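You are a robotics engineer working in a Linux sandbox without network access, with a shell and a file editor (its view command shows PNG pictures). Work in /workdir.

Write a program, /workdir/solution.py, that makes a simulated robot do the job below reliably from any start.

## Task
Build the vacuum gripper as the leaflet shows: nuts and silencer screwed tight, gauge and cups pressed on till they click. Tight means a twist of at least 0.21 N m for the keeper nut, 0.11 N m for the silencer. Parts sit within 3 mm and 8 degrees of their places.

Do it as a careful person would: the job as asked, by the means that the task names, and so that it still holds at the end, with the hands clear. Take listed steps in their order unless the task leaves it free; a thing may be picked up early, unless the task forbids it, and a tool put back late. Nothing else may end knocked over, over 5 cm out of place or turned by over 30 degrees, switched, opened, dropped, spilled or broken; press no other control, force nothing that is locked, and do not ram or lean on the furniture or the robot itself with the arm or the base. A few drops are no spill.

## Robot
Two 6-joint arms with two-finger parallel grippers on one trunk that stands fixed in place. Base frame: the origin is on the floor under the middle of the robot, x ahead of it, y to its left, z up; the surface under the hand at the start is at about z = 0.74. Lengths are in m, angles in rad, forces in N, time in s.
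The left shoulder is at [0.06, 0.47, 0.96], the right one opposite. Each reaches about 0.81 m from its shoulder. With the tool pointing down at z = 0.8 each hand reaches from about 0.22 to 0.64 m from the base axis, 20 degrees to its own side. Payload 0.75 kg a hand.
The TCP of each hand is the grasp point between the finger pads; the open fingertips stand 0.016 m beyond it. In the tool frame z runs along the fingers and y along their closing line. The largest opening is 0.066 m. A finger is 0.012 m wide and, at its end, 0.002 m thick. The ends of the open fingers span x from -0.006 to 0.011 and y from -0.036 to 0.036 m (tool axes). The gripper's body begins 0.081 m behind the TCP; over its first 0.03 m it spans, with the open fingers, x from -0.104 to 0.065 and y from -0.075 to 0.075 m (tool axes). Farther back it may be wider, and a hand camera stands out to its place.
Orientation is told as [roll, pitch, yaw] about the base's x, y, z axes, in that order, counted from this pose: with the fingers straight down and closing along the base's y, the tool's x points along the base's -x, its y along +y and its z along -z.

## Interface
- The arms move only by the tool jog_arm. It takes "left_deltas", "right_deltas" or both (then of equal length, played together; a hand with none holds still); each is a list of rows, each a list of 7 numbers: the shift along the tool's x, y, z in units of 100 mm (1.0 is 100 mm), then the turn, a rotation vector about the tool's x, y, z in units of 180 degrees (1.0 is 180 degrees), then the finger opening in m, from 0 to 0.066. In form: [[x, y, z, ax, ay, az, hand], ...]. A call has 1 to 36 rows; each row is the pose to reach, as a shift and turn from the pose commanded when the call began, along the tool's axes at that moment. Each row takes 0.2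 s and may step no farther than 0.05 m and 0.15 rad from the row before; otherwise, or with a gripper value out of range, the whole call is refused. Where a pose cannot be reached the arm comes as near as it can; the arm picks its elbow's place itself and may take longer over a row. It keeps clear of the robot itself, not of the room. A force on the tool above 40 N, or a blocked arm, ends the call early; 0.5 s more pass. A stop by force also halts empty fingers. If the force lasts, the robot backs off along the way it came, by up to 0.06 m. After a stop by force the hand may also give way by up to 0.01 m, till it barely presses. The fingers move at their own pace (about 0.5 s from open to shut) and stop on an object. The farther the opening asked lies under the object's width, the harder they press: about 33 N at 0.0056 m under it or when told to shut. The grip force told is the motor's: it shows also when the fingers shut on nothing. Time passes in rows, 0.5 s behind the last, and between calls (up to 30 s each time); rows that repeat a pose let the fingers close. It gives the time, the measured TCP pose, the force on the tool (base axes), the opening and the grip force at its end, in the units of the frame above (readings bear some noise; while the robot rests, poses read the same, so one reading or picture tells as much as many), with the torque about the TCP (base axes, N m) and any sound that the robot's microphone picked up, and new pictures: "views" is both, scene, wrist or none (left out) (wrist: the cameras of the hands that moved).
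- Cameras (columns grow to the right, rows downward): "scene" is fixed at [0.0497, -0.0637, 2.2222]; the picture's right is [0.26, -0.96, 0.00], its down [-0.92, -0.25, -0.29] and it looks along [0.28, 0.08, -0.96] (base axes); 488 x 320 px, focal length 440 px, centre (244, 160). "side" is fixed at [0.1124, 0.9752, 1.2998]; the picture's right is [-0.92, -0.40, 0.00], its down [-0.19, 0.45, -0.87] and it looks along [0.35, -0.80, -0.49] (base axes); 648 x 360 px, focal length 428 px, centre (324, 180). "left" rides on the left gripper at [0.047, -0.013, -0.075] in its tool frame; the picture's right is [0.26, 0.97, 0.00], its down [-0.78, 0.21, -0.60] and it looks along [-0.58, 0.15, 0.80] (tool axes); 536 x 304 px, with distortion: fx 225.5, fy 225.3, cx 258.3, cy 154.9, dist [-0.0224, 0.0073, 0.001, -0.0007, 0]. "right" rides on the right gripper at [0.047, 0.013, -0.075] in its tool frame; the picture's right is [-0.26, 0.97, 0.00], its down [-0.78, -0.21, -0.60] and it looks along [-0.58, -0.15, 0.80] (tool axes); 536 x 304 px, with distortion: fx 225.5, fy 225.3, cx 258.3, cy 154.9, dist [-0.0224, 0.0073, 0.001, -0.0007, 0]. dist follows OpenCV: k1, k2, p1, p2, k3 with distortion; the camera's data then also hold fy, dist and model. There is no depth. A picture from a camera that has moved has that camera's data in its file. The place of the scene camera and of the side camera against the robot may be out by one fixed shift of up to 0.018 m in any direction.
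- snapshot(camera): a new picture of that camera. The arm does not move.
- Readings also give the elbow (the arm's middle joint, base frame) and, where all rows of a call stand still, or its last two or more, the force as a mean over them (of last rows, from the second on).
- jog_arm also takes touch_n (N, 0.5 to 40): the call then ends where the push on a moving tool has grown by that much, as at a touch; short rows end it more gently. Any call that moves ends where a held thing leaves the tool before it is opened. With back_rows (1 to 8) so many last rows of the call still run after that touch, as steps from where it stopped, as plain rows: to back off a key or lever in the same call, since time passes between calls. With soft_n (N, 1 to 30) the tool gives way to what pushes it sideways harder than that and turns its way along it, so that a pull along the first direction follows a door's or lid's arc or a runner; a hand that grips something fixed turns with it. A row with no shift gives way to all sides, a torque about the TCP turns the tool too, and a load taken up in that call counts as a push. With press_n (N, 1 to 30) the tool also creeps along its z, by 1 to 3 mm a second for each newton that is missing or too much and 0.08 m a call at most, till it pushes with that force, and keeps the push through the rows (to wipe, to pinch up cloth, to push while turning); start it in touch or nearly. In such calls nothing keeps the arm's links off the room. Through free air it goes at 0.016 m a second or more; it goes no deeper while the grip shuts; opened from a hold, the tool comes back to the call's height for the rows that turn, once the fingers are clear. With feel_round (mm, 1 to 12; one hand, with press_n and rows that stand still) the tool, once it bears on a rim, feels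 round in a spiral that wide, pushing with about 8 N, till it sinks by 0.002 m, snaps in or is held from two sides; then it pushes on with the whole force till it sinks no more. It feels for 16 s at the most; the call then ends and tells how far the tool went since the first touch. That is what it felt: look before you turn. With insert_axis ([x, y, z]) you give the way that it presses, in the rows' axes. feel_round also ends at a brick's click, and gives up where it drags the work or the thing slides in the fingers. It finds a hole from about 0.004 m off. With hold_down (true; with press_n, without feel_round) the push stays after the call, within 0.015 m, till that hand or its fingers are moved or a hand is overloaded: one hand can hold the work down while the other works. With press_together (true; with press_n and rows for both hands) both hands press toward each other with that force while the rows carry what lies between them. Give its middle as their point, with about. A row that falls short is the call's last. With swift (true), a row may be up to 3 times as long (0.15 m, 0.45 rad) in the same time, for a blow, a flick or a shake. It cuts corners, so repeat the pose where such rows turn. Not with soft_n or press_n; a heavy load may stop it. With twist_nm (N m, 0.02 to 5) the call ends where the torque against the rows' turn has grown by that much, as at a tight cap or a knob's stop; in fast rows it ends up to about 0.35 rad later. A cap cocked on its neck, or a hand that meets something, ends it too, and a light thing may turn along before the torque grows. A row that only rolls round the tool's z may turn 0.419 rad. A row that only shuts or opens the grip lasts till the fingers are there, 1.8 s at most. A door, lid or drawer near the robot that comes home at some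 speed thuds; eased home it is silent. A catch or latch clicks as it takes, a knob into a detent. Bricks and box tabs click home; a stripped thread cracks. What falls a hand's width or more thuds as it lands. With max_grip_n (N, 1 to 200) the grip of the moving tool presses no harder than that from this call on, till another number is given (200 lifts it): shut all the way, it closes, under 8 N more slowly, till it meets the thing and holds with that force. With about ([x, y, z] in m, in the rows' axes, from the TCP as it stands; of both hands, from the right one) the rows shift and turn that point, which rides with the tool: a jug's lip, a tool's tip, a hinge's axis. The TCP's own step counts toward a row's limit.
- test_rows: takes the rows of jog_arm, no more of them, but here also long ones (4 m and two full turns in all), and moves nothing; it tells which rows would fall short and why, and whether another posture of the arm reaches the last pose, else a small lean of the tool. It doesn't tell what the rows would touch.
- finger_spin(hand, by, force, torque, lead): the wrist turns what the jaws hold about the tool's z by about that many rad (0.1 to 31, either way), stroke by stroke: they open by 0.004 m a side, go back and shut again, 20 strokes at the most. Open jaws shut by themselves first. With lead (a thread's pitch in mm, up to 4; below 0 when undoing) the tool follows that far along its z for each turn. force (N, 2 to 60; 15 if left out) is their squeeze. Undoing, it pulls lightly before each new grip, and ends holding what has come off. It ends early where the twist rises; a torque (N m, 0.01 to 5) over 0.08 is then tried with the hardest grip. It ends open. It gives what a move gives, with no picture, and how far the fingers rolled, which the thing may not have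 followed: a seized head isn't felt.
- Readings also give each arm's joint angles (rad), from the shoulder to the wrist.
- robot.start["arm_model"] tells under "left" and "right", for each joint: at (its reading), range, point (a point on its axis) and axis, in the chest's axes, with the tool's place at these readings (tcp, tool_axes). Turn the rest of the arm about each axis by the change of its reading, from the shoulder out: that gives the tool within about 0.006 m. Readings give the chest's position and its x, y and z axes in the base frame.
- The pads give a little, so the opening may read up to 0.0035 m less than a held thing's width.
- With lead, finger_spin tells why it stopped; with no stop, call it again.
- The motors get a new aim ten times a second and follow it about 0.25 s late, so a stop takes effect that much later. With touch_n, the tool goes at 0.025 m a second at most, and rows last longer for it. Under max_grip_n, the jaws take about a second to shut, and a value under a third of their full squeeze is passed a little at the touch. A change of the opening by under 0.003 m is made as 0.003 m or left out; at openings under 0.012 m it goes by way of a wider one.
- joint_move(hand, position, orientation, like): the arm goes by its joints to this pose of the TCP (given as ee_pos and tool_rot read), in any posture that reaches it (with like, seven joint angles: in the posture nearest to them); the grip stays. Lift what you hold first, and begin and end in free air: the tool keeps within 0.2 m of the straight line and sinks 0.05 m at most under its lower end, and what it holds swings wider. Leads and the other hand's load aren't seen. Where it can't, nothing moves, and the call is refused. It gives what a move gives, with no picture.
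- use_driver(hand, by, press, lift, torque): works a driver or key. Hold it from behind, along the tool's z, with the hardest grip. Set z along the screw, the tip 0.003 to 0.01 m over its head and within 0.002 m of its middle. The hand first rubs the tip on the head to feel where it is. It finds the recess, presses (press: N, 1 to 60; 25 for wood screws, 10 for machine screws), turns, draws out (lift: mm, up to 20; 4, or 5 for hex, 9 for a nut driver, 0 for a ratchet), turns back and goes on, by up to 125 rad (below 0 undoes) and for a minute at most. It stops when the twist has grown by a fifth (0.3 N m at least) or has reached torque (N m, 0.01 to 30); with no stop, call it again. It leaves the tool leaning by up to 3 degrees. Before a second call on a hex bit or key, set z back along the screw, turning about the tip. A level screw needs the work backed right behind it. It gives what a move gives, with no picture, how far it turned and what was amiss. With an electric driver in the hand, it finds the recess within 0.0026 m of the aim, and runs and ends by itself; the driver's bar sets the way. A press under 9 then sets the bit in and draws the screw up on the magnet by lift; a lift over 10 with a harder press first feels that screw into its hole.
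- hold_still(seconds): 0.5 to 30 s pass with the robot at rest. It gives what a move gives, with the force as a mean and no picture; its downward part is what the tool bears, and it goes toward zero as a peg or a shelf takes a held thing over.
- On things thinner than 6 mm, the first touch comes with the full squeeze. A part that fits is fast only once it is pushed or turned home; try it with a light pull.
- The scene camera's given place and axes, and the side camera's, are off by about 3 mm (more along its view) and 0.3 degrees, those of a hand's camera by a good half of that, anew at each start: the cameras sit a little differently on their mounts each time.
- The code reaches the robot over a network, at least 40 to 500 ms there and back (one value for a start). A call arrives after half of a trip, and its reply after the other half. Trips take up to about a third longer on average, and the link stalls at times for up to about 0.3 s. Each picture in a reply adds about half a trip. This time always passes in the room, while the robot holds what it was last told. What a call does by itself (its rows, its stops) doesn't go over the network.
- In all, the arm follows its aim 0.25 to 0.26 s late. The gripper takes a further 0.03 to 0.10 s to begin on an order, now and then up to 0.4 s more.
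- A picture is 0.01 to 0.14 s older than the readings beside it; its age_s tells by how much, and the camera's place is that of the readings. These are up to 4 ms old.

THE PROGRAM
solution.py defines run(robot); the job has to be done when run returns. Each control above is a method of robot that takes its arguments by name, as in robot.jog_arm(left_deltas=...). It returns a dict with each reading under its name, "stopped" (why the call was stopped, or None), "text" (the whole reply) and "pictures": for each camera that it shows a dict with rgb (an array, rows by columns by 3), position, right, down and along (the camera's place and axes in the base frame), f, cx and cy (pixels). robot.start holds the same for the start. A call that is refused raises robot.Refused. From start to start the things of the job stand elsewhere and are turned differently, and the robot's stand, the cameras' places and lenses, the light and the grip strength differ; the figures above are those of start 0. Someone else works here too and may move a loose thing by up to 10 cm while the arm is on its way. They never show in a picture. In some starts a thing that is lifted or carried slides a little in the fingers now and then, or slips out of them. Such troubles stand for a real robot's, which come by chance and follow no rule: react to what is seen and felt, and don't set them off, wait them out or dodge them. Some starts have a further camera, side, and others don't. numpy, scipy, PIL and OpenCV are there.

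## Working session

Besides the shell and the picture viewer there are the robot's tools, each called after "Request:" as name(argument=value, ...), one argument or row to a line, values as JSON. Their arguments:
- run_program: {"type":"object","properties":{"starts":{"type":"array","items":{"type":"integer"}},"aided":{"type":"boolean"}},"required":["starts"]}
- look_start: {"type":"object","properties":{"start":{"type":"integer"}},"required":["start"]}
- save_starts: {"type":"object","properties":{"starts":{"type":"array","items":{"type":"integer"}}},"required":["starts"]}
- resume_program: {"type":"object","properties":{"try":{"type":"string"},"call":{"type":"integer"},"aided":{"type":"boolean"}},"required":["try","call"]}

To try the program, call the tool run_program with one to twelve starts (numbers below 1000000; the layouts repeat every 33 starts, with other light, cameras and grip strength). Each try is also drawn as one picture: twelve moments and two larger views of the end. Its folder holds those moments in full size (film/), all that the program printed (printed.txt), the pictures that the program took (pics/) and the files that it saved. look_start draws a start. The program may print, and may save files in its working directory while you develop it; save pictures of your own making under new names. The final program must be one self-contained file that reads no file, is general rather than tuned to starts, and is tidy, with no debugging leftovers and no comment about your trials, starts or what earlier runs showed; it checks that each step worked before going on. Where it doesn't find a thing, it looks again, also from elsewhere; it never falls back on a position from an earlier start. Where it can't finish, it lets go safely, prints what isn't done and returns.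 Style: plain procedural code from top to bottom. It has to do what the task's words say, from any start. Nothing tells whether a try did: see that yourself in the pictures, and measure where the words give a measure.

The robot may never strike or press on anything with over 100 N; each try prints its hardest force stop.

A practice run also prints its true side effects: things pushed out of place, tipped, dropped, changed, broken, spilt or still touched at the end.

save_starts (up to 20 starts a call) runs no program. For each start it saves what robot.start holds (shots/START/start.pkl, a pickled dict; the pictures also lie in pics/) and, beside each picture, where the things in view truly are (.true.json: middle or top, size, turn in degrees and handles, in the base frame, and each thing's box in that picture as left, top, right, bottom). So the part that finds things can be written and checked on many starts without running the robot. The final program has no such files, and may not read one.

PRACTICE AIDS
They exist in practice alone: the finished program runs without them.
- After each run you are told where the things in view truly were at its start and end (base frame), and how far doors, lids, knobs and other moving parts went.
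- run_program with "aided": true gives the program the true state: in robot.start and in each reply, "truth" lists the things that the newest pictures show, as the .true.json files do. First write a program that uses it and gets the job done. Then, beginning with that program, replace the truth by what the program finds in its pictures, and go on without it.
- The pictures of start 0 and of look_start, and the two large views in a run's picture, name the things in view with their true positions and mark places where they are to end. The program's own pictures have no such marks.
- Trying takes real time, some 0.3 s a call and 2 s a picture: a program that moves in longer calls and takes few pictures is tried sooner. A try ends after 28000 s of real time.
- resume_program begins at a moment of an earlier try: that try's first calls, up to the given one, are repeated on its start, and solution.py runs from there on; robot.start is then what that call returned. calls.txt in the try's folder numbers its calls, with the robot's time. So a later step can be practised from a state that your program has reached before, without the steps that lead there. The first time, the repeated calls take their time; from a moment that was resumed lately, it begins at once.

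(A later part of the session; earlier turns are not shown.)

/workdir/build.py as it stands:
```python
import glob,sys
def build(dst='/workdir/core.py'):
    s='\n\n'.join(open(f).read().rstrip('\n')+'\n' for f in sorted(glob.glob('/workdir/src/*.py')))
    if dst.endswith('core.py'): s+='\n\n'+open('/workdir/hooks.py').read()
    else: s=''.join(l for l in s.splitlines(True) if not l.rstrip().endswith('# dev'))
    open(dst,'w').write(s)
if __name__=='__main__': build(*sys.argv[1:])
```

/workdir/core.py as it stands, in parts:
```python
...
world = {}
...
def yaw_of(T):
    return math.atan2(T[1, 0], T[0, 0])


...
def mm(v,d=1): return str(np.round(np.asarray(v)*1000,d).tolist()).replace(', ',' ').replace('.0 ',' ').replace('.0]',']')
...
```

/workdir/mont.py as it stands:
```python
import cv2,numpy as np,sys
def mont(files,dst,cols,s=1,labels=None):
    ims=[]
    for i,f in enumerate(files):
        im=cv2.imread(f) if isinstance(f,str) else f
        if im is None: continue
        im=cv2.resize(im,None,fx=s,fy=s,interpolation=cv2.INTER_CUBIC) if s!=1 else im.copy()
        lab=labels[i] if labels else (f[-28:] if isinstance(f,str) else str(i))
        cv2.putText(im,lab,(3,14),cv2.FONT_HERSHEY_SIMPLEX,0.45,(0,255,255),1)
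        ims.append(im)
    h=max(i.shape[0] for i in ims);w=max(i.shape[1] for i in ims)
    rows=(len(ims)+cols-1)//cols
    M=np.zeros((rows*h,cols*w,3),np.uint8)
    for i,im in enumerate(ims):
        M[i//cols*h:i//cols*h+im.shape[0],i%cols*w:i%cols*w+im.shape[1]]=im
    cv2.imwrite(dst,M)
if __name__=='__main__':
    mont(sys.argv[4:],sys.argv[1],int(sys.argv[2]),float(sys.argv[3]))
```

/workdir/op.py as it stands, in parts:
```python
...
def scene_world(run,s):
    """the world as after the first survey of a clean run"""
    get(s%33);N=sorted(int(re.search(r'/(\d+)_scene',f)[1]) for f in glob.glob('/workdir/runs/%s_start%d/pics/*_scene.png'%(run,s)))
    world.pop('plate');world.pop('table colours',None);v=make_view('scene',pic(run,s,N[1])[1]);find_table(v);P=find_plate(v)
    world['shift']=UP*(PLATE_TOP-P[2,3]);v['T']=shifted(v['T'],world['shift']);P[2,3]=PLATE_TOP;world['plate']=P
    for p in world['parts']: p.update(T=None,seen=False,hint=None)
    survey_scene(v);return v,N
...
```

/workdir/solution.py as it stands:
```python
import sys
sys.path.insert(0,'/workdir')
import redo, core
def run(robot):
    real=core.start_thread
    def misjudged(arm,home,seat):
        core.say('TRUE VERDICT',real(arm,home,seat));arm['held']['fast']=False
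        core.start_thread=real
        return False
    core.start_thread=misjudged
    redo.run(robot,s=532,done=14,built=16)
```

```bash
cd /workdir; grep -n -E "PULL|VERDICT|RISE|NOT IN|SEATED|SCREW|turned|  at |BUILT|TROUBLE|STOP" runs/042_start532/notes.txt | cut -c1-170; ls runs/042_start532/pics | grep png | tr '\n' ' '
```

```text
82:1719/3681 #101 PULL 0.0 from 5.2 arc 3.8 F [-4.0, -2.0, -16.0] M [0.24, -0.53, 0.01] op 31.3 
83:1719/3681 #101 TRUE VERDICT True
84:1719/3681 #101 NOT IN
85:1722/3702 #104 RISE 0.0
87:1727/3724 #108 SEATED silencer [-0.2 -0.2 4.8] 
88:1727/3724 #108 SCREW right arc 3.80 lean 0
99:1756/3802 #119 turned 3.80 of 3.80 total 3.8 F [13.0, 10.0, -1.0] M [0.42, -0.03, 0.03] op 31.5 
101:1763/3814 #121   at [0 -0.4 3.6] seated 0.0 
102:1771/3865 #122 turned 3.80 of 3.80 total 7.6 F [12.0, 11.0, 0.0] M [-0.34, 0.42, 0.04] op 32.7 
104:1779/3879 #124   at [-0.2 -0.7 2.1] seated 0.0 
105:1787/3926 #125 turned 3.79 of 3.80 total 11.4 F [12.0, 11.0, -0.0] M [-0.35, 0.36, 0.04] op 32.3 
107:1794/3940 #127   at [-0.2 -0.5 1.1] seated 0.0 
108:1803/3990 #128 STOP stopped in row 31 (right hand): the torque grew by the amount asked; the commanded pose is now the measured one
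109:1803/3990 #128 turned 3.69 of 3.80 total 15.1 F [-6.0, -6.0, 0.0] M [0.11, -0.34, -0.22] op 31.5 stopped in row 31 (right hand): the torque grew by the amount asked; 
111:1809/4001 #132   at [-0.3 -0.1 0.2] seated 3.7 
112:1813/4014 #134 STOP stopped in row 5 (right hand): the torque grew by the amount asked; the commanded pose is now the measured one
113:1813/4014 #134 turned 0.02 of 0.50 total 15.1 F [-6.0, -5.0, -2.0] M [0.01, -0.31, -0.24] op 31.3 stopped in row 5 (right hand): the torque grew by the amount asked; 
115:1816/4023 #138   at [0.1 0.4 0.9] seated 3.7 
116:1819/4025 #139 BUILT silencer [0 -118]
149:1876/4181 #174 SEATED cup [0.1 -0.5 -0.6] 
150:1876/4181 #174 BUILT cup [40 70]
1000_right.png 1003_right.png 1005_right.png 1008_right.png 1011_right.png 1014_right.png 1019_right.png 1025_right.png 1029_scene.png 1031_left.png 1033_left.png 1035_left.png 1038_left.png 1040_left.png 1042_left.png 1044_left.png 1046_left.png 1061_left.png 885_left.png 890_scene.png 892_left.png 894_left.png 896_left.png 898_left.png 901_right.png 903_right.png 905_right.png 907_right.png 910_scene.png 912_right.png 914_right.png 916_right.png 918_right.png 921_right.png 923_right.png 928_right.png 931_left.png 933_left.png 935_left.png 937_left.png 939_left.png 942_left.png 944_left.png 949_left.png 953_right.png 955_right.png 957_right.png 959_right.png 961_right.png 963_right.png 966_right.png 968_right.png 970_right.png 972_right.png 974_right.png 976_right.png 986_right.png 988_right.png 990_right.png 994_right.png 996_right.png 998_right.png 
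```

```bash
cd /workdir && python build.py solution.py && cp solution.py final_f.py && rm -rf src_f && cp -r src src_f && diff final_e.py final_f.py; grep -n -E "# dev|say\(|show\(|open\(|pickle|truth" solution.py; python -m pyflakes solution.py 2>/dev/null; awk 'length>150' solution.py | wc -l; (timeout 400 python fake.py 020 99 | tail -3) & (timeout 400 python fake.py 020 109 0.04 3 | tail -3); wait
```

```text
1753c1753
<     """Frees the hands after a trouble, and looks after what was lost over the plate."""
---
>     """Frees the hands after a trouble, and looks after what was lost over the plate. What may be fast on the plate is left there."""
1759c1759
<             put_away(arm)
---
>             let_go(arm, held_pose(arm), 0.008) if part["fast"] else put_away(arm)
1902,1903c1902,1904
< def seen_height(arm):
<     """How high the hand's camera sees the held part over the plate; nan where the plate is not seen."""
---
> def plate_in_camera(arm, guess=None):
>     """The plate's pose in the camera of a hand that holds a part, or None. With a guess of it the arm's readings are left aside,
>     for the plate lies loose and goes along with a part that is fast on it."""
1905,1906c1906,1918
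<     found = fit_plate(view, [(shape, T @ place) for shape, place in arm["held"]["kind"]["model"]] + loose_bodies(view))
<     return (inverse(found["T"]) @ T)[2, 3] if found else math.nan
---
>     others = [(shape, T @ place) for shape, place in arm["held"]["kind"]["model"]] + loose_bodies(view)
>     found = fit_plate(view, others) if guess is None else {"T": guess}
>     if found:
>         spread = spread_in(found["T"][:3, :3], [0.002, 0.002, 0.003], [0.015, 0.015, 0.01])
>         spread[:3] += np.cross(spread[3:].T, (found["T"] - T)[:3, 3]).T
>         found = fit(view, built_shapes(), found["T"], spread, others, 0 if guess is None else 3)
>     return found["T"] if found and found["match"] > 0.5 else None
> 
> 
> def rise_seen(arm, before):
>     """How far the held part is seen to have risen off the plate, which had the pose before in the camera; nan where it is not seen."""
>     after = None if before is None else plate_in_camera(arm, before)
>     return math.nan if after is None else ((inverse(after) - inverse(before)) @ inverse(arm["mount"]) @ arm["in hand"])[2, 3]
1911c1923
<     kind = arm["held"]["kind"]
---
>     part, kind = arm["held"], arm["held"]["kind"]
1913c1925
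<     start, axis = shifted(home, height_over(arm, home) * UP), (home @ arm["in hand"])[:3, 3]
---
>     start, axis, part["fast"] = shifted(home, height_over(arm, home) * UP), (home @ arm["in hand"])[:3, 3], True
1915c1927
<     T, before = hand_pose(arm), seen_height(arm)
---
>     T, before = hand_pose(arm), plate_in_camera(arm)
1917c1929,1930
<     return not (height_over(arm, T) > 0.0025 and seen_height(arm) > before + 0.0032)
---
>     part["fast"] = not (height_over(arm, T) > 0.0025 and rise_seen(arm, before) > 0.003)
>     return part["fast"]
1921c1934,1935
<     """Lifts the held part off its seat; gives whether it came along."""
---
>     """Lifts the held part off its seat; gives whether it came off. Where the plate begins to come along, it is set back."""
>     before, height = plate_in_camera(arm), height_over(arm, home)
1923c1937,1941
<         slide(arm, (arm["held"]["kind"]["entry"] + 0.012 - height_over(arm, home)) * UP, GRIP, 0.04)
---
>         slide(arm, 0.01 * UP, GRIP, 0.04)
>         if rise_seen(arm, before) < 0.003:
>             slide(arm, (height - height_over(arm, home)) * UP, GRIP, 0.02, rest=1, free=False)
>             return False
>         slide(arm, max(0.001, arm["held"]["kind"]["entry"] + 0.012 - height_over(arm, home)) * UP, GRIP, 0.04)
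0
The nut is down and as tight as the fingers can turn it.
The vacuum gripper is built.
built 19 sim 1395 real 43 calls 828
The nut is down and as tight as the fingers can turn it.
The vacuum gripper is built.
built 19 sim 1366 real 51 calls 826
```

Request:
run_program(
  starts=[536,537,538,539,540,541,542,543,544,545,546,547],
)

```text
start 536: the program ran to its end; ended at 1844 s after 1024 calls; force stops 0; side effects: none; picture: runs/043_start536/film.png
truly, at the start (base frame, m): bronze filter middle [0.618, 0.229, 0.755], turned -63.0 degrees; cup stem middle [0.278, 0.322, 0.765], turned 167.0 degrees; bronze filter middle [0.476, 0.379, 0.755], turned 154.0 degrees; cup stem middle [0.361, 0.223, 0.765], turned 49.0 degrees; bronze filter middle [0.28, 0.236, 0.755], turned -125.0 degrees; cup stem middle [0.481, 0.333, 0.765], turned 111.0 degrees; bronze filter middle [0.482, 0.492, 0.755], turned 170.0 degrees; cup stem middle [0.645, 0.527, 0.765], turned -3.0 degrees; keeper bar middle [0.451, -0.182, 0.745], turned 86.0 degrees; keeper bar middle [0.351, -0.228, 0.745], turned -82.0 degrees; ejector cartridge middle [0.623, 0.114, 0.756], turned 82.0 degrees; bellows cup middle [0.532, -0.241, 0.758], turned -150.0 degrees; bellows cup middle [0.599, -0.117, 0.758], turned 166.0 degrees; bellows cup middle [0.681, -0.209, 0.758], turned 168.0 degrees; bellows cup middle [0.322, -0.379, 0.758], turned 153.0 degrees; keeper nut middle [0.606, -0.338, 0.75], turned 36.0 degrees
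truly, at the end (base frame, m): bronze filter middle [0.525, 0.03, 0.787], turned -95.0 degrees; cup stem middle [0.445, 0.03, 0.811], turned -109.0 degrees; bronze filter middle [0.445, 0.03, 0.787], turned 178.0 degrees; cup stem middle [0.445, 0.17, 0.811], turned 21.0 degrees; bronze filter middle [0.445, 0.17, 0.787], turned -116.0 degrees; cup stem middle [0.525, 0.17, 0.811], turned 92.0 degrees; bronze filter middle [0.525, 0.17, 0.787], turned 136.0 degrees; cup stem middle [0.525, 0.03, 0.811], turned -43.0 degrees; keeper bar middle [0.525, 0.1, 0.795], turned 91.0 degrees; keeper bar middle [0.445, 0.101, 0.795], turned 90.0 degrees; ejector cartridge middle [0.485, -0.018, 0.788], turned 75.0 degrees; bellows cup middle [0.525, 0.17, 0.844], turned -88.0 degrees; bellows cup middle [0.445, 0.03, 0.844], turned 175.0 degrees; bellows cup middle [0.525, 0.03, 0.844], turned -168.0 degrees; bellows cup middle [0.445, 0.17, 0.844], turned -146.0 degrees; keeper nut middle [0.445, 0.1, 0.81], turned -35.0 degrees
The vacuum gripper is built.

start 537: the program ran to its end; ended at 1583 s after 947 calls; force stops 0; side effects: none; picture: runs/043_start537/film.png
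truly, at the start (base frame, m): bronze filter middle [0.454, 0.433, 0.755], turned -91.0 degrees; cup stem middle [0.315, 0.277, 0.765], turned 130.0 degrees; bronze filter middle [0.418, 0.591, 0.755], turned 25.0 degrees; cup stem middle [0.32, 0.48, 0.765], turned -94.0 degrees; bronze filter middle [0.64, 0.287, 0.755], turned 156.0 degrees; cup stem middle [0.381, 0.282, 0.765], turned -117.0 degrees; bronze filter middle [0.622, 0.497, 0.755], turned 96.0 degrees; cup stem middle [0.634, 0.652, 0.765], turned 35.0 degrees; keeper bar middle [0.329, -0.12, 0.745], turned -51.0 degrees; keeper bar middle [0.438, -0.263, 0.745], turned -160.0 degrees; ejector cartridge middle [0.304, 0.348, 0.756], turned -13.0 degrees; bellows cup middle [0.345, 0.137, 0.758], turned -65.0 degrees; bellows cup middle [0.61, -0.325, 0.758], turned -72.0 degrees; bellows cup middle [0.539, -0.025, 0.758], turned -93.0 degrees; bellows cup middle [0.528, -0.113, 0.758], turned 140.0 degrees; keeper nut middle [0.648, -0.119, 0.75], turned -137.0 degrees
truly, at the end (base frame, m): bronze filter middle [0.445, 0.271, 0.787], turned -111.0 degrees; cup stem middle [0.525, 0.27, 0.811], turned 134.0 degrees; bronze filter middle [0.525, 0.27, 0.787], turned -14.0 degrees; cup stem middle [0.445, 0.27, 0.811], turned -123.0 degrees; bronze filter middle [0.445, 0.13, 0.787], turned 130.0 degrees; cup stem middle [0.444, 0.13, 0.811], turned -162.0 degrees; bronze filter middle [0.525, 0.13, 0.787], turned 59.0 degrees; cup stem middle [0.524, 0.13, 0.811], turned -21.0 degrees; keeper bar middle [0.524, 0.2, 0.795], turned -90.0 degrees; keeper bar middle [0.445, 0.2, 0.795], turned -91.0 degrees; ejector cartridge middle [0.485, 0.082, 0.788], turned -2.0 degrees; bellows cup middle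 [0.525, 0.27, 0.844], turned -49.0 degrees; bellows cup middle [0.445, 0.27, 0.844], turned 6.0 degrees; bellows cup middle [0.524, 0.13, 0.844], turned -93.0 degrees; bellows cup middle [0.444, 0.13, 0.844], turned 98.0 degrees; keeper nut middle [0.445, 0.2, 0.81], turned 69.0 degrees
The vacuum gripper is built.

start 538: the program ran to its end; ended at 1881 s after 1071 calls; force stops 0; side effects: none; picture: runs/043_start538/film.png
truly, at the start (base frame, m): bronze filter middle [0.412, 0.467, 0.755], turned 168.0 degrees; cup stem middle [0.349, 0.563, 0.765], turned 28.0 degrees; bronze filter middle [0.685, 0.471, 0.755], turned -80.0 degrees; cup stem middle [0.443, 0.532, 0.765], turned -137.0 degrees; bronze filter middle [0.627, 0.32, 0.755], turned -21.0 degrees; cup stem middle [0.349, 0.273, 0.765], turned -155.0 degrees; bronze filter middle [0.721, 0.443, 0.755], turned -91.0 degrees; cup stem middle [0.405, 0.629, 0.765], turned -173.0 degrees; keeper bar middle [0.682, -0.25, 0.745], turned 87.0 degrees; keeper bar middle [0.468, -0.36, 0.745], turned -147.0 degrees; ejector cartridge middle [0.749, 0.56, 0.756], turned -75.0 degrees; bellows cup middle [0.615, 0.058, 0.758], turned 16.0 degrees; bellows cup middle [0.341, -0.139, 0.758], turned -177.0 degrees; bellows cup middle [0.375, 0.116, 0.758], turned -58.0 degrees; bellows cup middle [0.309, 0.037, 0.758], turned -80.0 degrees; keeper nut middle [0.391, -0.065, 0.75], turned -148.0 degrees
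truly, at the end (base frame, m): bronze filter middle [0.525, 0.22, 0.787], turned 141.0 degrees; cup stem middle [0.444, 0.081, 0.811], turned -33.0 degrees; bronze filter middle [0.445, 0.22, 0.787], turned -79.0 degrees; cup stem middle [0.525, 0.08, 0.811], turned 159.0 degrees; bronze filter middle [0.524, 0.08, 0.787], turned -47.0 degrees; cup stem middle [0.445, 0.221, 0.811], turned -156.0 degrees; bronze filter middle [0.444, 0.081, 0.787], turned -99.0 degrees; cup stem middle [0.525, 0.22, 0.811], turned 135.0 degrees; keeper bar middle [0.444, 0.151, 0.795], turned 90.0 degrees; keeper bar middle [0.525, 0.15, 0.795], turned -90.0 degrees; ejector cartridge middle [0.485, 0.032, 0.788], turned -158.0 degrees; bellows cup middle [0.525, 0.22, 0.844], turned -117.0 degrees; bellows cup middle [0.444, 0.081, 0.844], turned -136.0 degrees; bellows cup middle [0.525, 0.08, 0.844], turned -100.0 degrees; bellows cup middle [0.445, 0.221, 0.844], turned -89.0 degrees; keeper nut middle [0.525, 0.15, 0.81], turned -73.0 degrees
Trying again: the stem slipped.
Trying again: the cup slipped.
The vacuum gripper is built.

start 539: the program ran to its end; ended at 1561 s after 927 calls; force stops 0; side effects: none; picture: runs/043_start539/film.png
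truly, at the start (base frame, m): bronze filter middle [0.271, 0.259, 0.755], turned -40.0 degrees; cup stem middle [0.41, 0.47, 0.765], turned 105.0 degrees; bronze filter middle [0.352, 0.378, 0.755], turned -33.0 degrees; cup stem middle [0.368, 0.266, 0.765], turned -174.0 degrees; bronze filter middle [0.402, 0.314, 0.755], turned 15.0 degrees; cup stem middle [0.294, 0.193, 0.765], turned -80.0 degrees; bronze filter middle [0.567, 0.25, 0.755], turned 77.0 degrees; cup stem middle [0.671, 0.385, 0.765], turned -80.0 degrees; keeper bar middle [0.269, -0.03, 0.745], turned 117.0 degrees; keeper bar middle [0.26, -0.246, 0.745], turned 72.0 degrees; ejector cartridge middle [0.573, -0.036, 0.756], turned -82.0 degrees; bellows cup middle [0.448, -0.408, 0.758], turned -16.0 degrees; bellows cup middle [0.587, -0.263, 0.758], turned -59.0 degrees; bellows cup middle [0.656, -0.376, 0.758], turned -118.0 degrees; bellows cup middle [0.546, -0.181, 0.758], turned -40.0 degrees; keeper nut middle [0.51, -0.281, 0.75], turned -57.0 degrees
truly, at the end (base frame, m): bronze filter middle [0.395, -0.021, 0.787], turned 78.0 degrees; cup stem middle [0.475, 0.12, 0.811], turned 68.0 degrees; bronze filter middle [0.474, 0.12, 0.787], turned -55.0 degrees; cup stem middle [0.395, -0.021, 0.811], turned -93.0 degrees; bronze filter middle [0.395, 0.119, 0.787], turned -57.0 degrees; cup stem middle [0.395, 0.119, 0.811], turned -68.0 degrees; bronze filter middle [0.475, -0.021, 0.787], turned 41.0 degrees; cup stem middle [0.474, -0.02, 0.811], turned -135.0 degrees; keeper bar middle [0.475, 0.05, 0.795], turned 90.0 degrees; keeper bar middle [0.395, 0.049, 0.795], turned 90.0 degrees; ejector cartridge middle [0.434, -0.068, 0.788], turned -117.0 degrees; bellows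 cup middle [0.475, 0.12, 0.844], turned -100.0 degrees; bellows cup middle [0.395, 0.119, 0.844], turned -99.0 degrees; bellows cup middle [0.474, -0.02, 0.844], turned -79.0 degrees; bellows cup middle [0.395, -0.021, 0.844], turned -27.0 degrees; keeper nut middle [0.475, 0.05, 0.81], turned 9.0 degrees
Trying again: the bar slipped.
The vacuum gripper is built.

start 540: the program ran to its end; ended at 1690 s after 982 calls; force stops 0; side effects: none; picture: runs/043_start540/film.png
truly, at the start (base frame, m): bronze filter middle [0.506, 0.286, 0.755], turned -66.0 degrees; cup stem middle [0.285, 0.245, 0.765], turned -120.0 degrees; bronze filter middle [0.461, 0.39, 0.759], turned 18.0 degrees; cup stem middle [0.495, 0.019, 0.765], turned -77.0 degrees; bronze filter middle [0.524, 0.106, 0.755], turned -83.0 degrees; cup stem middle [0.197, 0.121, 0.765], turned 62.0 degrees; bronze filter middle [0.546, 0.498, 0.755], turned -67.0 degrees; cup stem middle [0.599, 0.266, 0.765], turned 73.0 degrees; keeper bar middle [0.367, -0.308, 0.745], turned 75.0 degrees; keeper bar middle [0.218, -0.239, 0.745], turned -99.0 degrees; ejector cartridge middle [0.194, 0.184, 0.756], turned -25.0 degrees; bellows cup middle [0.534, -0.395, 0.758], turned 112.0 degrees; bellows cup middle [0.451, -0.275, 0.758], turned -175.0 degrees; bellows cup middle [0.22, -0.032, 0.758], turned 87.0 degrees; bellows cup middle [0.446, -0.524, 0.758], turned -9.0 degrees; keeper nut middle [0.512, -0.098, 0.75], turned 174.0 degrees
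truly, at the end (base frame, m): bronze filter middle [0.344, 0.07, 0.787], turned -99.0 degrees; cup stem middle [0.425, 0.07, 0.811], turned -142.0 degrees; bronze filter middle [0.345, -0.07, 0.787], turned 8.0 degrees; cup stem middle [0.345, -0.07, 0.811], turned -135.0 degrees; bronze filter middle [0.424, -0.07, 0.787], turned -121.0 degrees; cup stem middle [0.344, 0.071, 0.811], turned -65.0 degrees; bronze filter middle [0.425, 0.07, 0.787], turned -119.0 degrees; cup stem middle [0.425, -0.07, 0.811], turned 136.0 degrees; keeper bar middle [0.425, 0.0, 0.795], turned -90.0 degrees; keeper bar middle [0.345, 0.001, 0.795], turned -90.0 degrees; bellows cup middle [0.425, 0.07, 0.844], turned -84.0 degrees; bellows cup middle [0.344, 0.071, 0.844], turned -98.0 degrees; bellows cup middle [0.345, -0.07, 0.844], turned -163.0 degrees; bellows cup middle [0.425, -0.07, 0.844], turned 46.0 degrees; keeper nut middle [0.345, 0.0, 0.81], turned -55.0 degrees; keeper nut middle [0.425, 0.0, 0.81], turned 52.0 degrees
Trying again: the stem is not as it was seen.
The vacuum gripper is built.

start 541: the program ran to its end; ended at 1615 s after 1031 calls; force stops 0; side effects: none; picture: runs/043_start541/film.png
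truly, at the start (base frame, m): bronze filter middle [0.619, 0.37, 0.755], turned 76.0 degrees; cup stem middle [0.418, 0.31, 0.765], turned -121.0 degrees; bronze filter middle [0.275, 0.546, 0.755], turned 12.0 degrees; cup stem middle [0.589, 0.024, 0.765], turned 82.0 degrees; bronze filter middle [0.585, 0.235, 0.755], turned -34.0 degrees; cup stem middle [0.395, 0.395, 0.765], turned -138.0 degrees; bronze filter middle [0.446, 0.44, 0.755], turned -65.0 degrees; cup stem middle [0.278, 0.376, 0.765], turned 45.0 degrees; keeper bar middle [0.355, -0.362, 0.745], turned 91.0 degrees; keeper bar middle [0.261, -0.149, 0.745], turned -114.0 degrees; ejector cartridge middle [0.227, 0.38, 0.756], turned -123.0 degrees; bellows cup middle [0.488, -0.184, 0.758], turned -152.0 degrees; bellows cup middle [0.571, -0.415, 0.758], turned 20.0 degrees; bellows cup middle [0.587, -0.169, 0.758], turned -178.0 degrees; bellows cup middle [0.397, -0.199, 0.758], turned -134.0 degrees; keeper nut middle [0.657, -0.25, 0.75], turned -18.0 degrees
truly, at the end (base frame, m): bronze filter middle [0.475, -0.02, 0.787], turned 67.0 degrees; cup stem middle [0.474, 0.12, 0.811], turned -129.0 degrees; bronze filter middle [0.395, -0.02, 0.787], turned 73.0 degrees; cup stem middle [0.395, -0.02, 0.811], turned 108.0 degrees; bronze filter middle [0.394, 0.12, 0.787], turned -56.0 degrees; cup stem middle [0.475, -0.02, 0.811], turned -55.0 degrees; bronze filter middle [0.475, 0.12, 0.787], turned -99.0 degrees; cup stem middle [0.394, 0.12, 0.811], turned 23.0 degrees; keeper bar middle [0.394, 0.05, 0.795], turned -90.0 degrees; keeper bar middle [0.475, 0.05, 0.795], turned -89.0 degrees; ejector cartridge middle [0.434, -0.068, 0.788], turned -121.0 degrees; bellows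 cup middle [0.394, 0.12, 0.844], turned 125.0 degrees; bellows cup middle [0.474, 0.12, 0.844], turned -31.0 degrees; bellows cup middle [0.475, -0.02, 0.844], turned -161.0 degrees; bellows cup middle [0.395, -0.02, 0.844], turned -110.0 degrees; keeper nut middle [0.475, 0.05, 0.81], turned 9.0 degrees
Trying again: no nut is found that can be taken.
The vacuum gripper is built.

start 542: the program ran to its end; ended at 61 s after 23 calls; force stops 0; side effects: none; picture: runs/043_start542/film.png
truly, at the start (base frame, m): bronze filter middle [0.518, 0.453, 0.755], turned -86.0 degrees; cup stem middle [0.672, 0.324, 0.765], turned -46.0 degrees; bronze filter middle [0.667, 0.48, 0.755], turned 38.0 degrees; cup stem middle [0.298, 0.191, 0.765], turned -38.0 degrees; bronze filter middle [0.609, 0.07, 0.755], turned -21.0 degrees; cup stem middle [0.375, 0.419, 0.765], turned -53.0 degrees; bronze filter middle [0.624, 0.11, 0.755], turned -97.0 degrees; cup stem middle [0.477, 0.217, 0.765], turned -15.0 degrees; keeper bar middle [0.572, -0.421, 0.745], turned -13.0 degrees; keeper bar middle [0.298, -0.293, 0.745], turned -96.0 degrees; ejector cartridge middle [0.438, 0.294, 0.756], turned 162.0 degrees; bellows cup middle [0.308, -0.043, 0.758], turned -32.0 degrees; bellows cup middle [0.414, -0.297, 0.758], turned -127.0 degrees; bellows cup middle [0.475, -0.207, 0.758], turned 149.0 degrees; bellows cup middle [0.549, -0.241, 0.758], turned 89.0 degrees; keeper nut middle [0.665, -0.282, 0.75], turned -131.0 degrees
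truly, at the end (base frame, m): bronze filter middle [0.518, 0.453, 0.755], turned -86.0 degrees; cup stem middle [0.672, 0.324, 0.765], turned -46.0 degrees; bronze filter middle [0.667, 0.48, 0.755], turned 38.0 degrees; cup stem middle [0.298, 0.191, 0.765], turned -38.0 degrees; bronze filter middle [0.609, 0.07, 0.755], turned -21.0 degrees; cup stem middle [0.375, 0.419, 0.765], turned -53.0 degrees; bronze filter middle [0.624, 0.11, 0.755], turned -97.0 degrees; cup stem middle [0.477, 0.217, 0.765], turned -15.0 degrees; keeper bar middle [0.572, -0.421, 0.745], turned -13.0 degrees; keeper bar middle [0.298, -0.293, 0.745], turned -96.0 degrees; ejector cartridge middle [0.438, 0.294, 0.756], turned 162.0 degrees; bellows cup middle [0.308, -0.043, 0.758], turned -32.0 degrees; bellows cup middle [0.414, -0.297, 0.758], turned -127.0 degrees; bellows cup middle [0.475, -0.207, 0.758], turned 149.0 degrees; bellows cup middle [0.549, -0.241, 0.758], turned 89.0 degrees; keeper nut middle [0.665, -0.282, 0.75], turned -131.0 degrees
Cannot begin: a hand's camera does not find the plate.
Not fitted: cartridge, filter, filter, filter, filter, stem, stem, stem, stem, bar, bar, nut, nut, gauge, silencer, cup, cup, cup, cup.

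start 543: the program ran to its end; ended at 1588 s after 1041 calls; force stops 1, the hardest at 40 N; side effects: none; picture: runs/043_start543/film.png
truly, at the start (base frame, m): bronze filter middle [0.618, 0.211, 0.755], turned 172.0 degrees; cup stem middle [0.359, 0.059, 0.765], turned 80.0 degrees; bronze filter middle [0.34, 0.232, 0.755], turned -69.0 degrees; cup stem middle [0.357, 0.117, 0.765], turned -145.0 degrees; bronze filter middle [0.474, 0.472, 0.755], turned 80.0 degrees; cup stem middle [0.376, 0.358, 0.765], turned 12.0 degrees; bronze filter middle [0.605, 0.126, 0.755], turned 157.0 degrees; cup stem middle [0.601, -0.048, 0.765], turned -7.0 degrees; keeper bar middle [0.406, -0.322, 0.745], turned -81.0 degrees; keeper bar middle [0.299, -0.181, 0.745], turned -91.0 degrees; ejector cartridge middle [0.325, 0.172, 0.756], turned -126.0 degrees; bellows cup middle [0.549, -0.431, 0.758], turned -9.0 degrees; bellows cup middle [0.533, -0.241, 0.758], turned 170.0 degrees; bellows cup middle [0.291, -0.04, 0.758], turned -40.0 degrees; bellows cup middle [0.645, -0.21, 0.758], turned 20.0 degrees; keeper nut middle [0.552, -0.328, 0.75], turned -30.0 degrees
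truly, at the end (base frame, m): bronze filter middle [0.524, 0.07, 0.787], turned 148.0 degrees; cup stem middle [0.524, 0.07, 0.811], turned 127.0 degrees; bronze filter middle [0.445, 0.07, 0.787], turned -77.0 degrees; cup stem middle [0.445, 0.07, 0.811], turned -161.0 degrees; bronze filter middle [0.525, -0.07, 0.787], turned 161.0 degrees; cup stem middle [0.444, -0.07, 0.811], turned 108.0 degrees; bronze filter middle [0.444, -0.07, 0.787], turned 114.0 degrees; cup stem middle [0.525, -0.07, 0.811], turned 114.0 degrees; keeper bar middle [0.525, 0.0, 0.795], turned 90.0 degrees; keeper bar middle [0.444, 0.001, 0.795], turned 90.0 degrees; ejector cartridge middle [0.484, -0.118, 0.788], turned 146.0 degrees; bellows cup middle [0.444, -0.07, 0.844], turned 32.0 degrees; bellows cup middle [0.445, 0.07, 0.844], turned 109.0 degrees; bellows cup middle [0.524, 0.07, 0.844], turned -14.0 degrees; bellows cup middle [0.525, -0.07, 0.844], turned 48.0 degrees; keeper nut middle [0.445, 0.0, 0.81], turned -26.0 degrees
Trying again: the nut is not as it was seen.
The vacuum gripper is built.

start 544: the program ran to its end; ended at 1730 s after 1049 calls; force stops 0; side effects: none; picture: runs/043_start544/film.png
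truly, at the start (base frame, m): bronze filter middle [0.613, 0.261, 0.755], turned 101.0 degrees; cup stem middle [0.298, 0.379, 0.765], turned 60.0 degrees; bronze filter middle [0.499, 0.278, 0.755], turned 109.0 degrees; cup stem middle [0.417, 0.57, 0.765], turned -162.0 degrees; bronze filter middle [0.636, 0.295, 0.755], turned -33.0 degrees; cup stem middle [0.336, 0.175, 0.765], turned 6.0 degrees; bronze filter middle [0.438, 0.372, 0.755], turned -100.0 degrees; cup stem middle [0.373, 0.07, 0.765], turned 84.0 degrees; keeper bar middle [0.414, -0.24, 0.745], turned 82.0 degrees; keeper bar middle [0.319, -0.241, 0.745], turned -102.0 degrees; ejector cartridge middle [0.408, 0.315, 0.756], turned -152.0 degrees; bellows cup middle [0.732, -0.37, 0.758], turned 13.0 degrees; bellows cup middle [0.5, -0.259, 0.758], turned -109.0 degrees; bellows cup middle [0.325, -0.045, 0.758], turned -154.0 degrees; bellows cup middle [0.567, -0.17, 0.758], turned 91.0 degrees; keeper nut middle [0.569, -0.284, 0.75], turned 11.0 degrees
truly, at the end (base frame, m): bronze filter middle [0.525, 0.03, 0.787], turned 13.0 degrees; cup stem middle [0.446, 0.029, 0.811], turned 139.0 degrees; bronze filter middle [0.445, 0.03, 0.787], turned 122.0 degrees; cup stem middle [0.525, 0.03, 0.811], turned -112.0 degrees; bronze filter middle [0.445, 0.17, 0.787], turned -24.0 degrees; cup stem middle [0.525, 0.169, 0.811], turned 11.0 degrees; bronze filter middle [0.525, 0.169, 0.787], turned -116.0 degrees; cup stem middle [0.446, 0.17, 0.811], turned 59.0 degrees; keeper bar middle [0.525, 0.099, 0.795], turned 90.0 degrees; keeper bar middle [0.446, 0.099, 0.795], turned -90.0 degrees; ejector cartridge middle [0.485, -0.018, 0.788], turned 72.0 degrees; bellows cup middle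 [0.525, 0.03, 0.844], turned 51.0 degrees; bellows cup middle [0.446, 0.17, 0.844], turned -51.0 degrees; bellows cup middle [0.525, 0.169, 0.844], turned -124.0 degrees; bellows cup middle [0.446, 0.029, 0.844], turned 133.0 degrees; keeper nut middle [0.525, 0.1, 0.81], turned 99.0 degrees
Trying again: the stem slipped.
Trying again: the fingers did not close on the gauge.
The vacuum gripper is built.

start 545: the program ran to its end; ended at 1728 s after 1071 calls; force stops 0; side effects: none; picture: runs/043_start545/film.png
truly, at the start (base frame, m): bronze filter middle [0.464, 0.409, 0.755], turned -61.0 degrees; cup stem middle [0.308, 0.231, 0.765], turned 118.0 degrees; bronze filter middle [0.554, 0.285, 0.747], turned 180.0 degrees; cup stem middle [0.293, 0.379, 0.765], turned -8.0 degrees; bronze filter middle [0.433, 0.587, 0.755], turned -113.0 degrees; cup stem middle [0.589, 0.149, 0.765], turned -58.0 degrees; bronze filter middle [0.655, 0.376, 0.755], turned -82.0 degrees; cup stem middle [0.319, 0.069, 0.765], turned -59.0 degrees; keeper bar middle [0.365, -0.177, 0.745], turned -84.0 degrees; keeper bar middle [0.286, -0.121, 0.745], turned 95.0 degrees; ejector cartridge middle [0.378, 0.202, 0.756], turned 10.0 degrees; bellows cup middle [0.554, -0.232, 0.758], turned 145.0 degrees; bellows cup middle [0.487, -0.102, 0.758], turned 136.0 degrees; bellows cup middle [0.676, -0.169, 0.758], turned 31.0 degrees; bellows cup middle [0.467, -0.207, 0.758], turned -94.0 degrees; keeper nut middle [0.586, -0.301, 0.75], turned 70.0 degrees
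truly, at the end (base frame, m): bronze filter middle [0.525, 0.17, 0.787], turned -86.0 degrees; cup stem middle [0.525, 0.03, 0.811], turned -113.0 degrees; bronze filter middle [0.444, 0.17, 0.787], turned 34.0 degrees; cup stem middle [0.444, 0.171, 0.811], turned -23.0 degrees; bronze filter middle [0.525, 0.03, 0.787], turned -54.0 degrees; cup stem middle [0.445, 0.03, 0.811], turned -55.0 degrees; bronze filter middle [0.445, 0.03, 0.787], turned -60.0 degrees; cup stem middle [0.525, 0.17, 0.811], turned -31.0 degrees; keeper bar middle [0.445, 0.101, 0.795], turned 90.0 degrees; keeper bar middle [0.525, 0.101, 0.795], turned 90.0 degrees; ejector cartridge middle [0.485, -0.018, 0.788], turned -39.0 degrees; bellows cup middle [0.525, 0.17, 0.844], turned -151.0 degrees; bellows cup middle [0.445, 0.03, 0.844], turned 98.0 degrees; bellows cup middle [0.525, 0.03, 0.844], turned 52.0 degrees; bellows cup middle [0.444, 0.171, 0.844], turned -41.0 degrees; keeper nut middle [0.445, 0.1, 0.81], turned -23.0 degrees
Trying again: the stem is not as it was seen.
The vacuum gripper is built.

start 546: the program ran to its end; ended at 2080 s after 1200 calls; force stops 1, the hardest at 40 N; side effects: none; picture: runs/043_start546/film.png
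truly, at the start (base frame, m): bronze filter middle [0.503, 0.181, 0.747], turned 180.0 degrees; cup stem middle [0.477, 0.275, 0.765], turned -9.0 degrees; bronze filter middle [0.382, 0.238, 0.755], turned -82.0 degrees; cup stem middle [0.597, 0.489, 0.765], turned 97.0 degrees; bronze filter middle [0.314, 0.031, 0.755], turned 169.0 degrees; cup stem middle [0.739, 0.375, 0.765], turned 135.0 degrees; bronze filter middle [0.694, 0.386, 0.755], turned -168.0 degrees; cup stem middle [0.422, 0.13, 0.765], turned 0.0 degrees; keeper bar middle [0.444, -0.276, 0.745], turned -93.0 degrees; keeper bar middle [0.365, -0.342, 0.745], turned -77.0 degrees; ejector cartridge middle [0.361, -0.019, 0.756], turned 3.0 degrees; bellows cup middle [0.636, -0.49, 0.758], turned 73.0 degrees; bellows cup middle [0.741, -0.312, 0.758], turned -29.0 degrees; bellows cup middle [0.65, -0.208, 0.758], turned -54.0 degrees; bellows cup middle [0.575, -0.366, 0.758], turned 30.0 degrees; keeper nut middle [0.361, -0.195, 0.75], turned -179.0 degrees
truly, at the end (base frame, m): bronze filter middle [0.495, -0.07, 0.787], turned 50.0 degrees; cup stem middle [0.575, -0.071, 0.811], turned -68.0 degrees; bronze filter middle [0.495, 0.069, 0.787], turned -35.0 degrees; cup stem middle [0.575, 0.07, 0.811], turned 90.0 degrees; bronze filter middle [0.575, -0.07, 0.787], turned 103.0 degrees; cup stem middle [0.495, -0.071, 0.811], turned 92.0 degrees; bronze filter middle [0.575, 0.07, 0.787], turned 171.0 degrees; cup stem middle [0.495, 0.069, 0.811], turned -42.0 degrees; keeper bar middle [0.576, 0.0, 0.795], turned -90.0 degrees; keeper bar middle [0.495, -0.001, 0.795], turned 90.0 degrees; ejector cartridge middle [0.535, -0.118, 0.788], turned -16.0 degrees; bellows cup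 middle [0.495, -0.071, 0.844], turned 117.0 degrees; bellows cup middle [0.495, 0.069, 0.844], turned 10.0 degrees; bellows cup middle [0.575, -0.071, 0.844], turned -70.0 degrees; bellows cup middle [0.575, 0.07, 0.844], turned 93.0 degrees; keeper nut middle [0.575, 0.0, 0.81], turned 76.0 degrees
The vacuum gripper is built.

start 547: the program ran to its end; ended at 1935 s after 927 calls; force stops 0; side effects: none; picture: runs/043_start547/film.png
truly, at the start (base frame, m): bronze filter middle [0.562, 0.229, 0.755], turned -131.0 degrees; cup stem middle [0.444, 0.42, 0.765], turned 0.0 degrees; bronze filter middle [0.635, 0.352, 0.755], turned -132.0 degrees; cup stem middle [0.551, 0.18, 0.765], turned -85.0 degrees; bronze filter middle [0.234, 0.315, 0.755], turned -161.0 degrees; cup stem middle [0.243, 0.101, 0.765], turned -21.0 degrees; bronze filter middle [0.384, 0.39, 0.755], turned 121.0 degrees; cup stem middle [0.312, 0.117, 0.765], turned 3.0 degrees; keeper bar middle [0.346, -0.304, 0.745], turned 93.0 degrees; keeper bar middle [0.259, -0.209, 0.745], turned -101.0 degrees; ejector cartridge middle [0.584, 0.306, 0.756], turned 153.0 degrees; bellows cup middle [0.408, -0.453, 0.758], turned -169.0 degrees; bellows cup middle [0.448, -0.244, 0.758], turned 58.0 degrees; bellows cup middle [0.433, -0.142, 0.758], turned 107.0 degrees; bellows cup middle [0.504, -0.336, 0.758], turned -143.0 degrees; keeper nut middle [0.529, -0.139, 0.75], turned 115.0 degrees
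truly, at the end (base frame, m): bronze filter middle [0.394, 0.12, 0.787], turned -102.0 degrees; cup stem middle [0.475, 0.12, 0.811], turned -23.0 degrees; bronze filter middle [0.475, -0.021, 0.787], turned -140.0 degrees; cup stem middle [0.394, -0.021, 0.811], turned -66.0 degrees; bronze filter middle [0.394, -0.021, 0.787], turned -44.0 degrees; cup stem middle [0.394, 0.12, 0.811], turned -53.0 degrees; bronze filter middle [0.475, 0.119, 0.787], turned 64.0 degrees; cup stem middle [0.475, -0.02, 0.811], turned -25.0 degrees; keeper bar middle [0.475, 0.05, 0.795], turned -90.0 degrees; keeper bar middle [0.394, 0.049, 0.795], turned -90.0 degrees; ejector cartridge middle [0.435, -0.069, 0.788], turned 126.0 degrees; bellows cup middle [0.394, 0.12, 0.844], turned -2.0 degrees; bellows cup middle [0.475, -0.02, 0.844], turned 126.0 degrees; bellows cup middle [0.394, -0.021, 0.844], turned 59.0 degrees; bellows cup middle [0.475, 0.12, 0.844], turned 134.0 degrees; keeper nut middle [0.395, 0.05, 0.81], turned 59.0 degrees
The vacuum gripper is built.
```

```bash
cd /workdir; ls runs/043_start542/pics | grep png | tr '\n' ' '; python mont.py v/m.png 4 0.9 $(ls runs/043_start542/pics/*.png | grep -v 000_ | head -12); cat > d542.py <<'EOF'
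from op import *
import core
core.SHOW[0]=False
core.say=lambda *a:print(*a)
v,N=scene_world('043',542);print(N,mm(world['plate'][:3,3]),yaw_of(world['plate']))
EOF
python d542.py | tail -25
```

```text
000_left.png 000_right.png 000_scene.png 000_side.png 004_scene.png 007_left.png 009_left.png 012_left.png 014_left.png 017_left.png 019_left.png 022_left.png 024_left.png 027_left.png scene bar 0.97 [579 -420 740] 1.0
scene bar 0.94 [306 -293 740] 1.0
scene cup 0.97 [422 -298 740] 1.0
scene cup 0.96 [315 -43 740] 1.0
scene cup 0.88 [556 -241 740] 1.0
scene cup 0.83 [480 -210 740] 1.0
scene cartridge 0.97 [443 293 740] 1.0
scene nut 0.83 [672 -281 740] 1.0
scene nut 0.73 [521 -310 740] 1.0
scene gauge 0.94 [376 325 740] 1.0
scene silencer 0.99 [367 239 740] 1.0
scene filter 0.92 [674 478 740] 1.0
scene filter 0.91 [524 452 740] 1.0
scene stem 0.99 [677 321 740] 1.0
scene stem 0.98 [484 214 740] 1.0
scene stem 0.88 [382 415 740] 1.0
scene stem 0.88 [304 187 740] 1.0
[0, 4] [740.4 64.2 787] 0.15579305778161998
```

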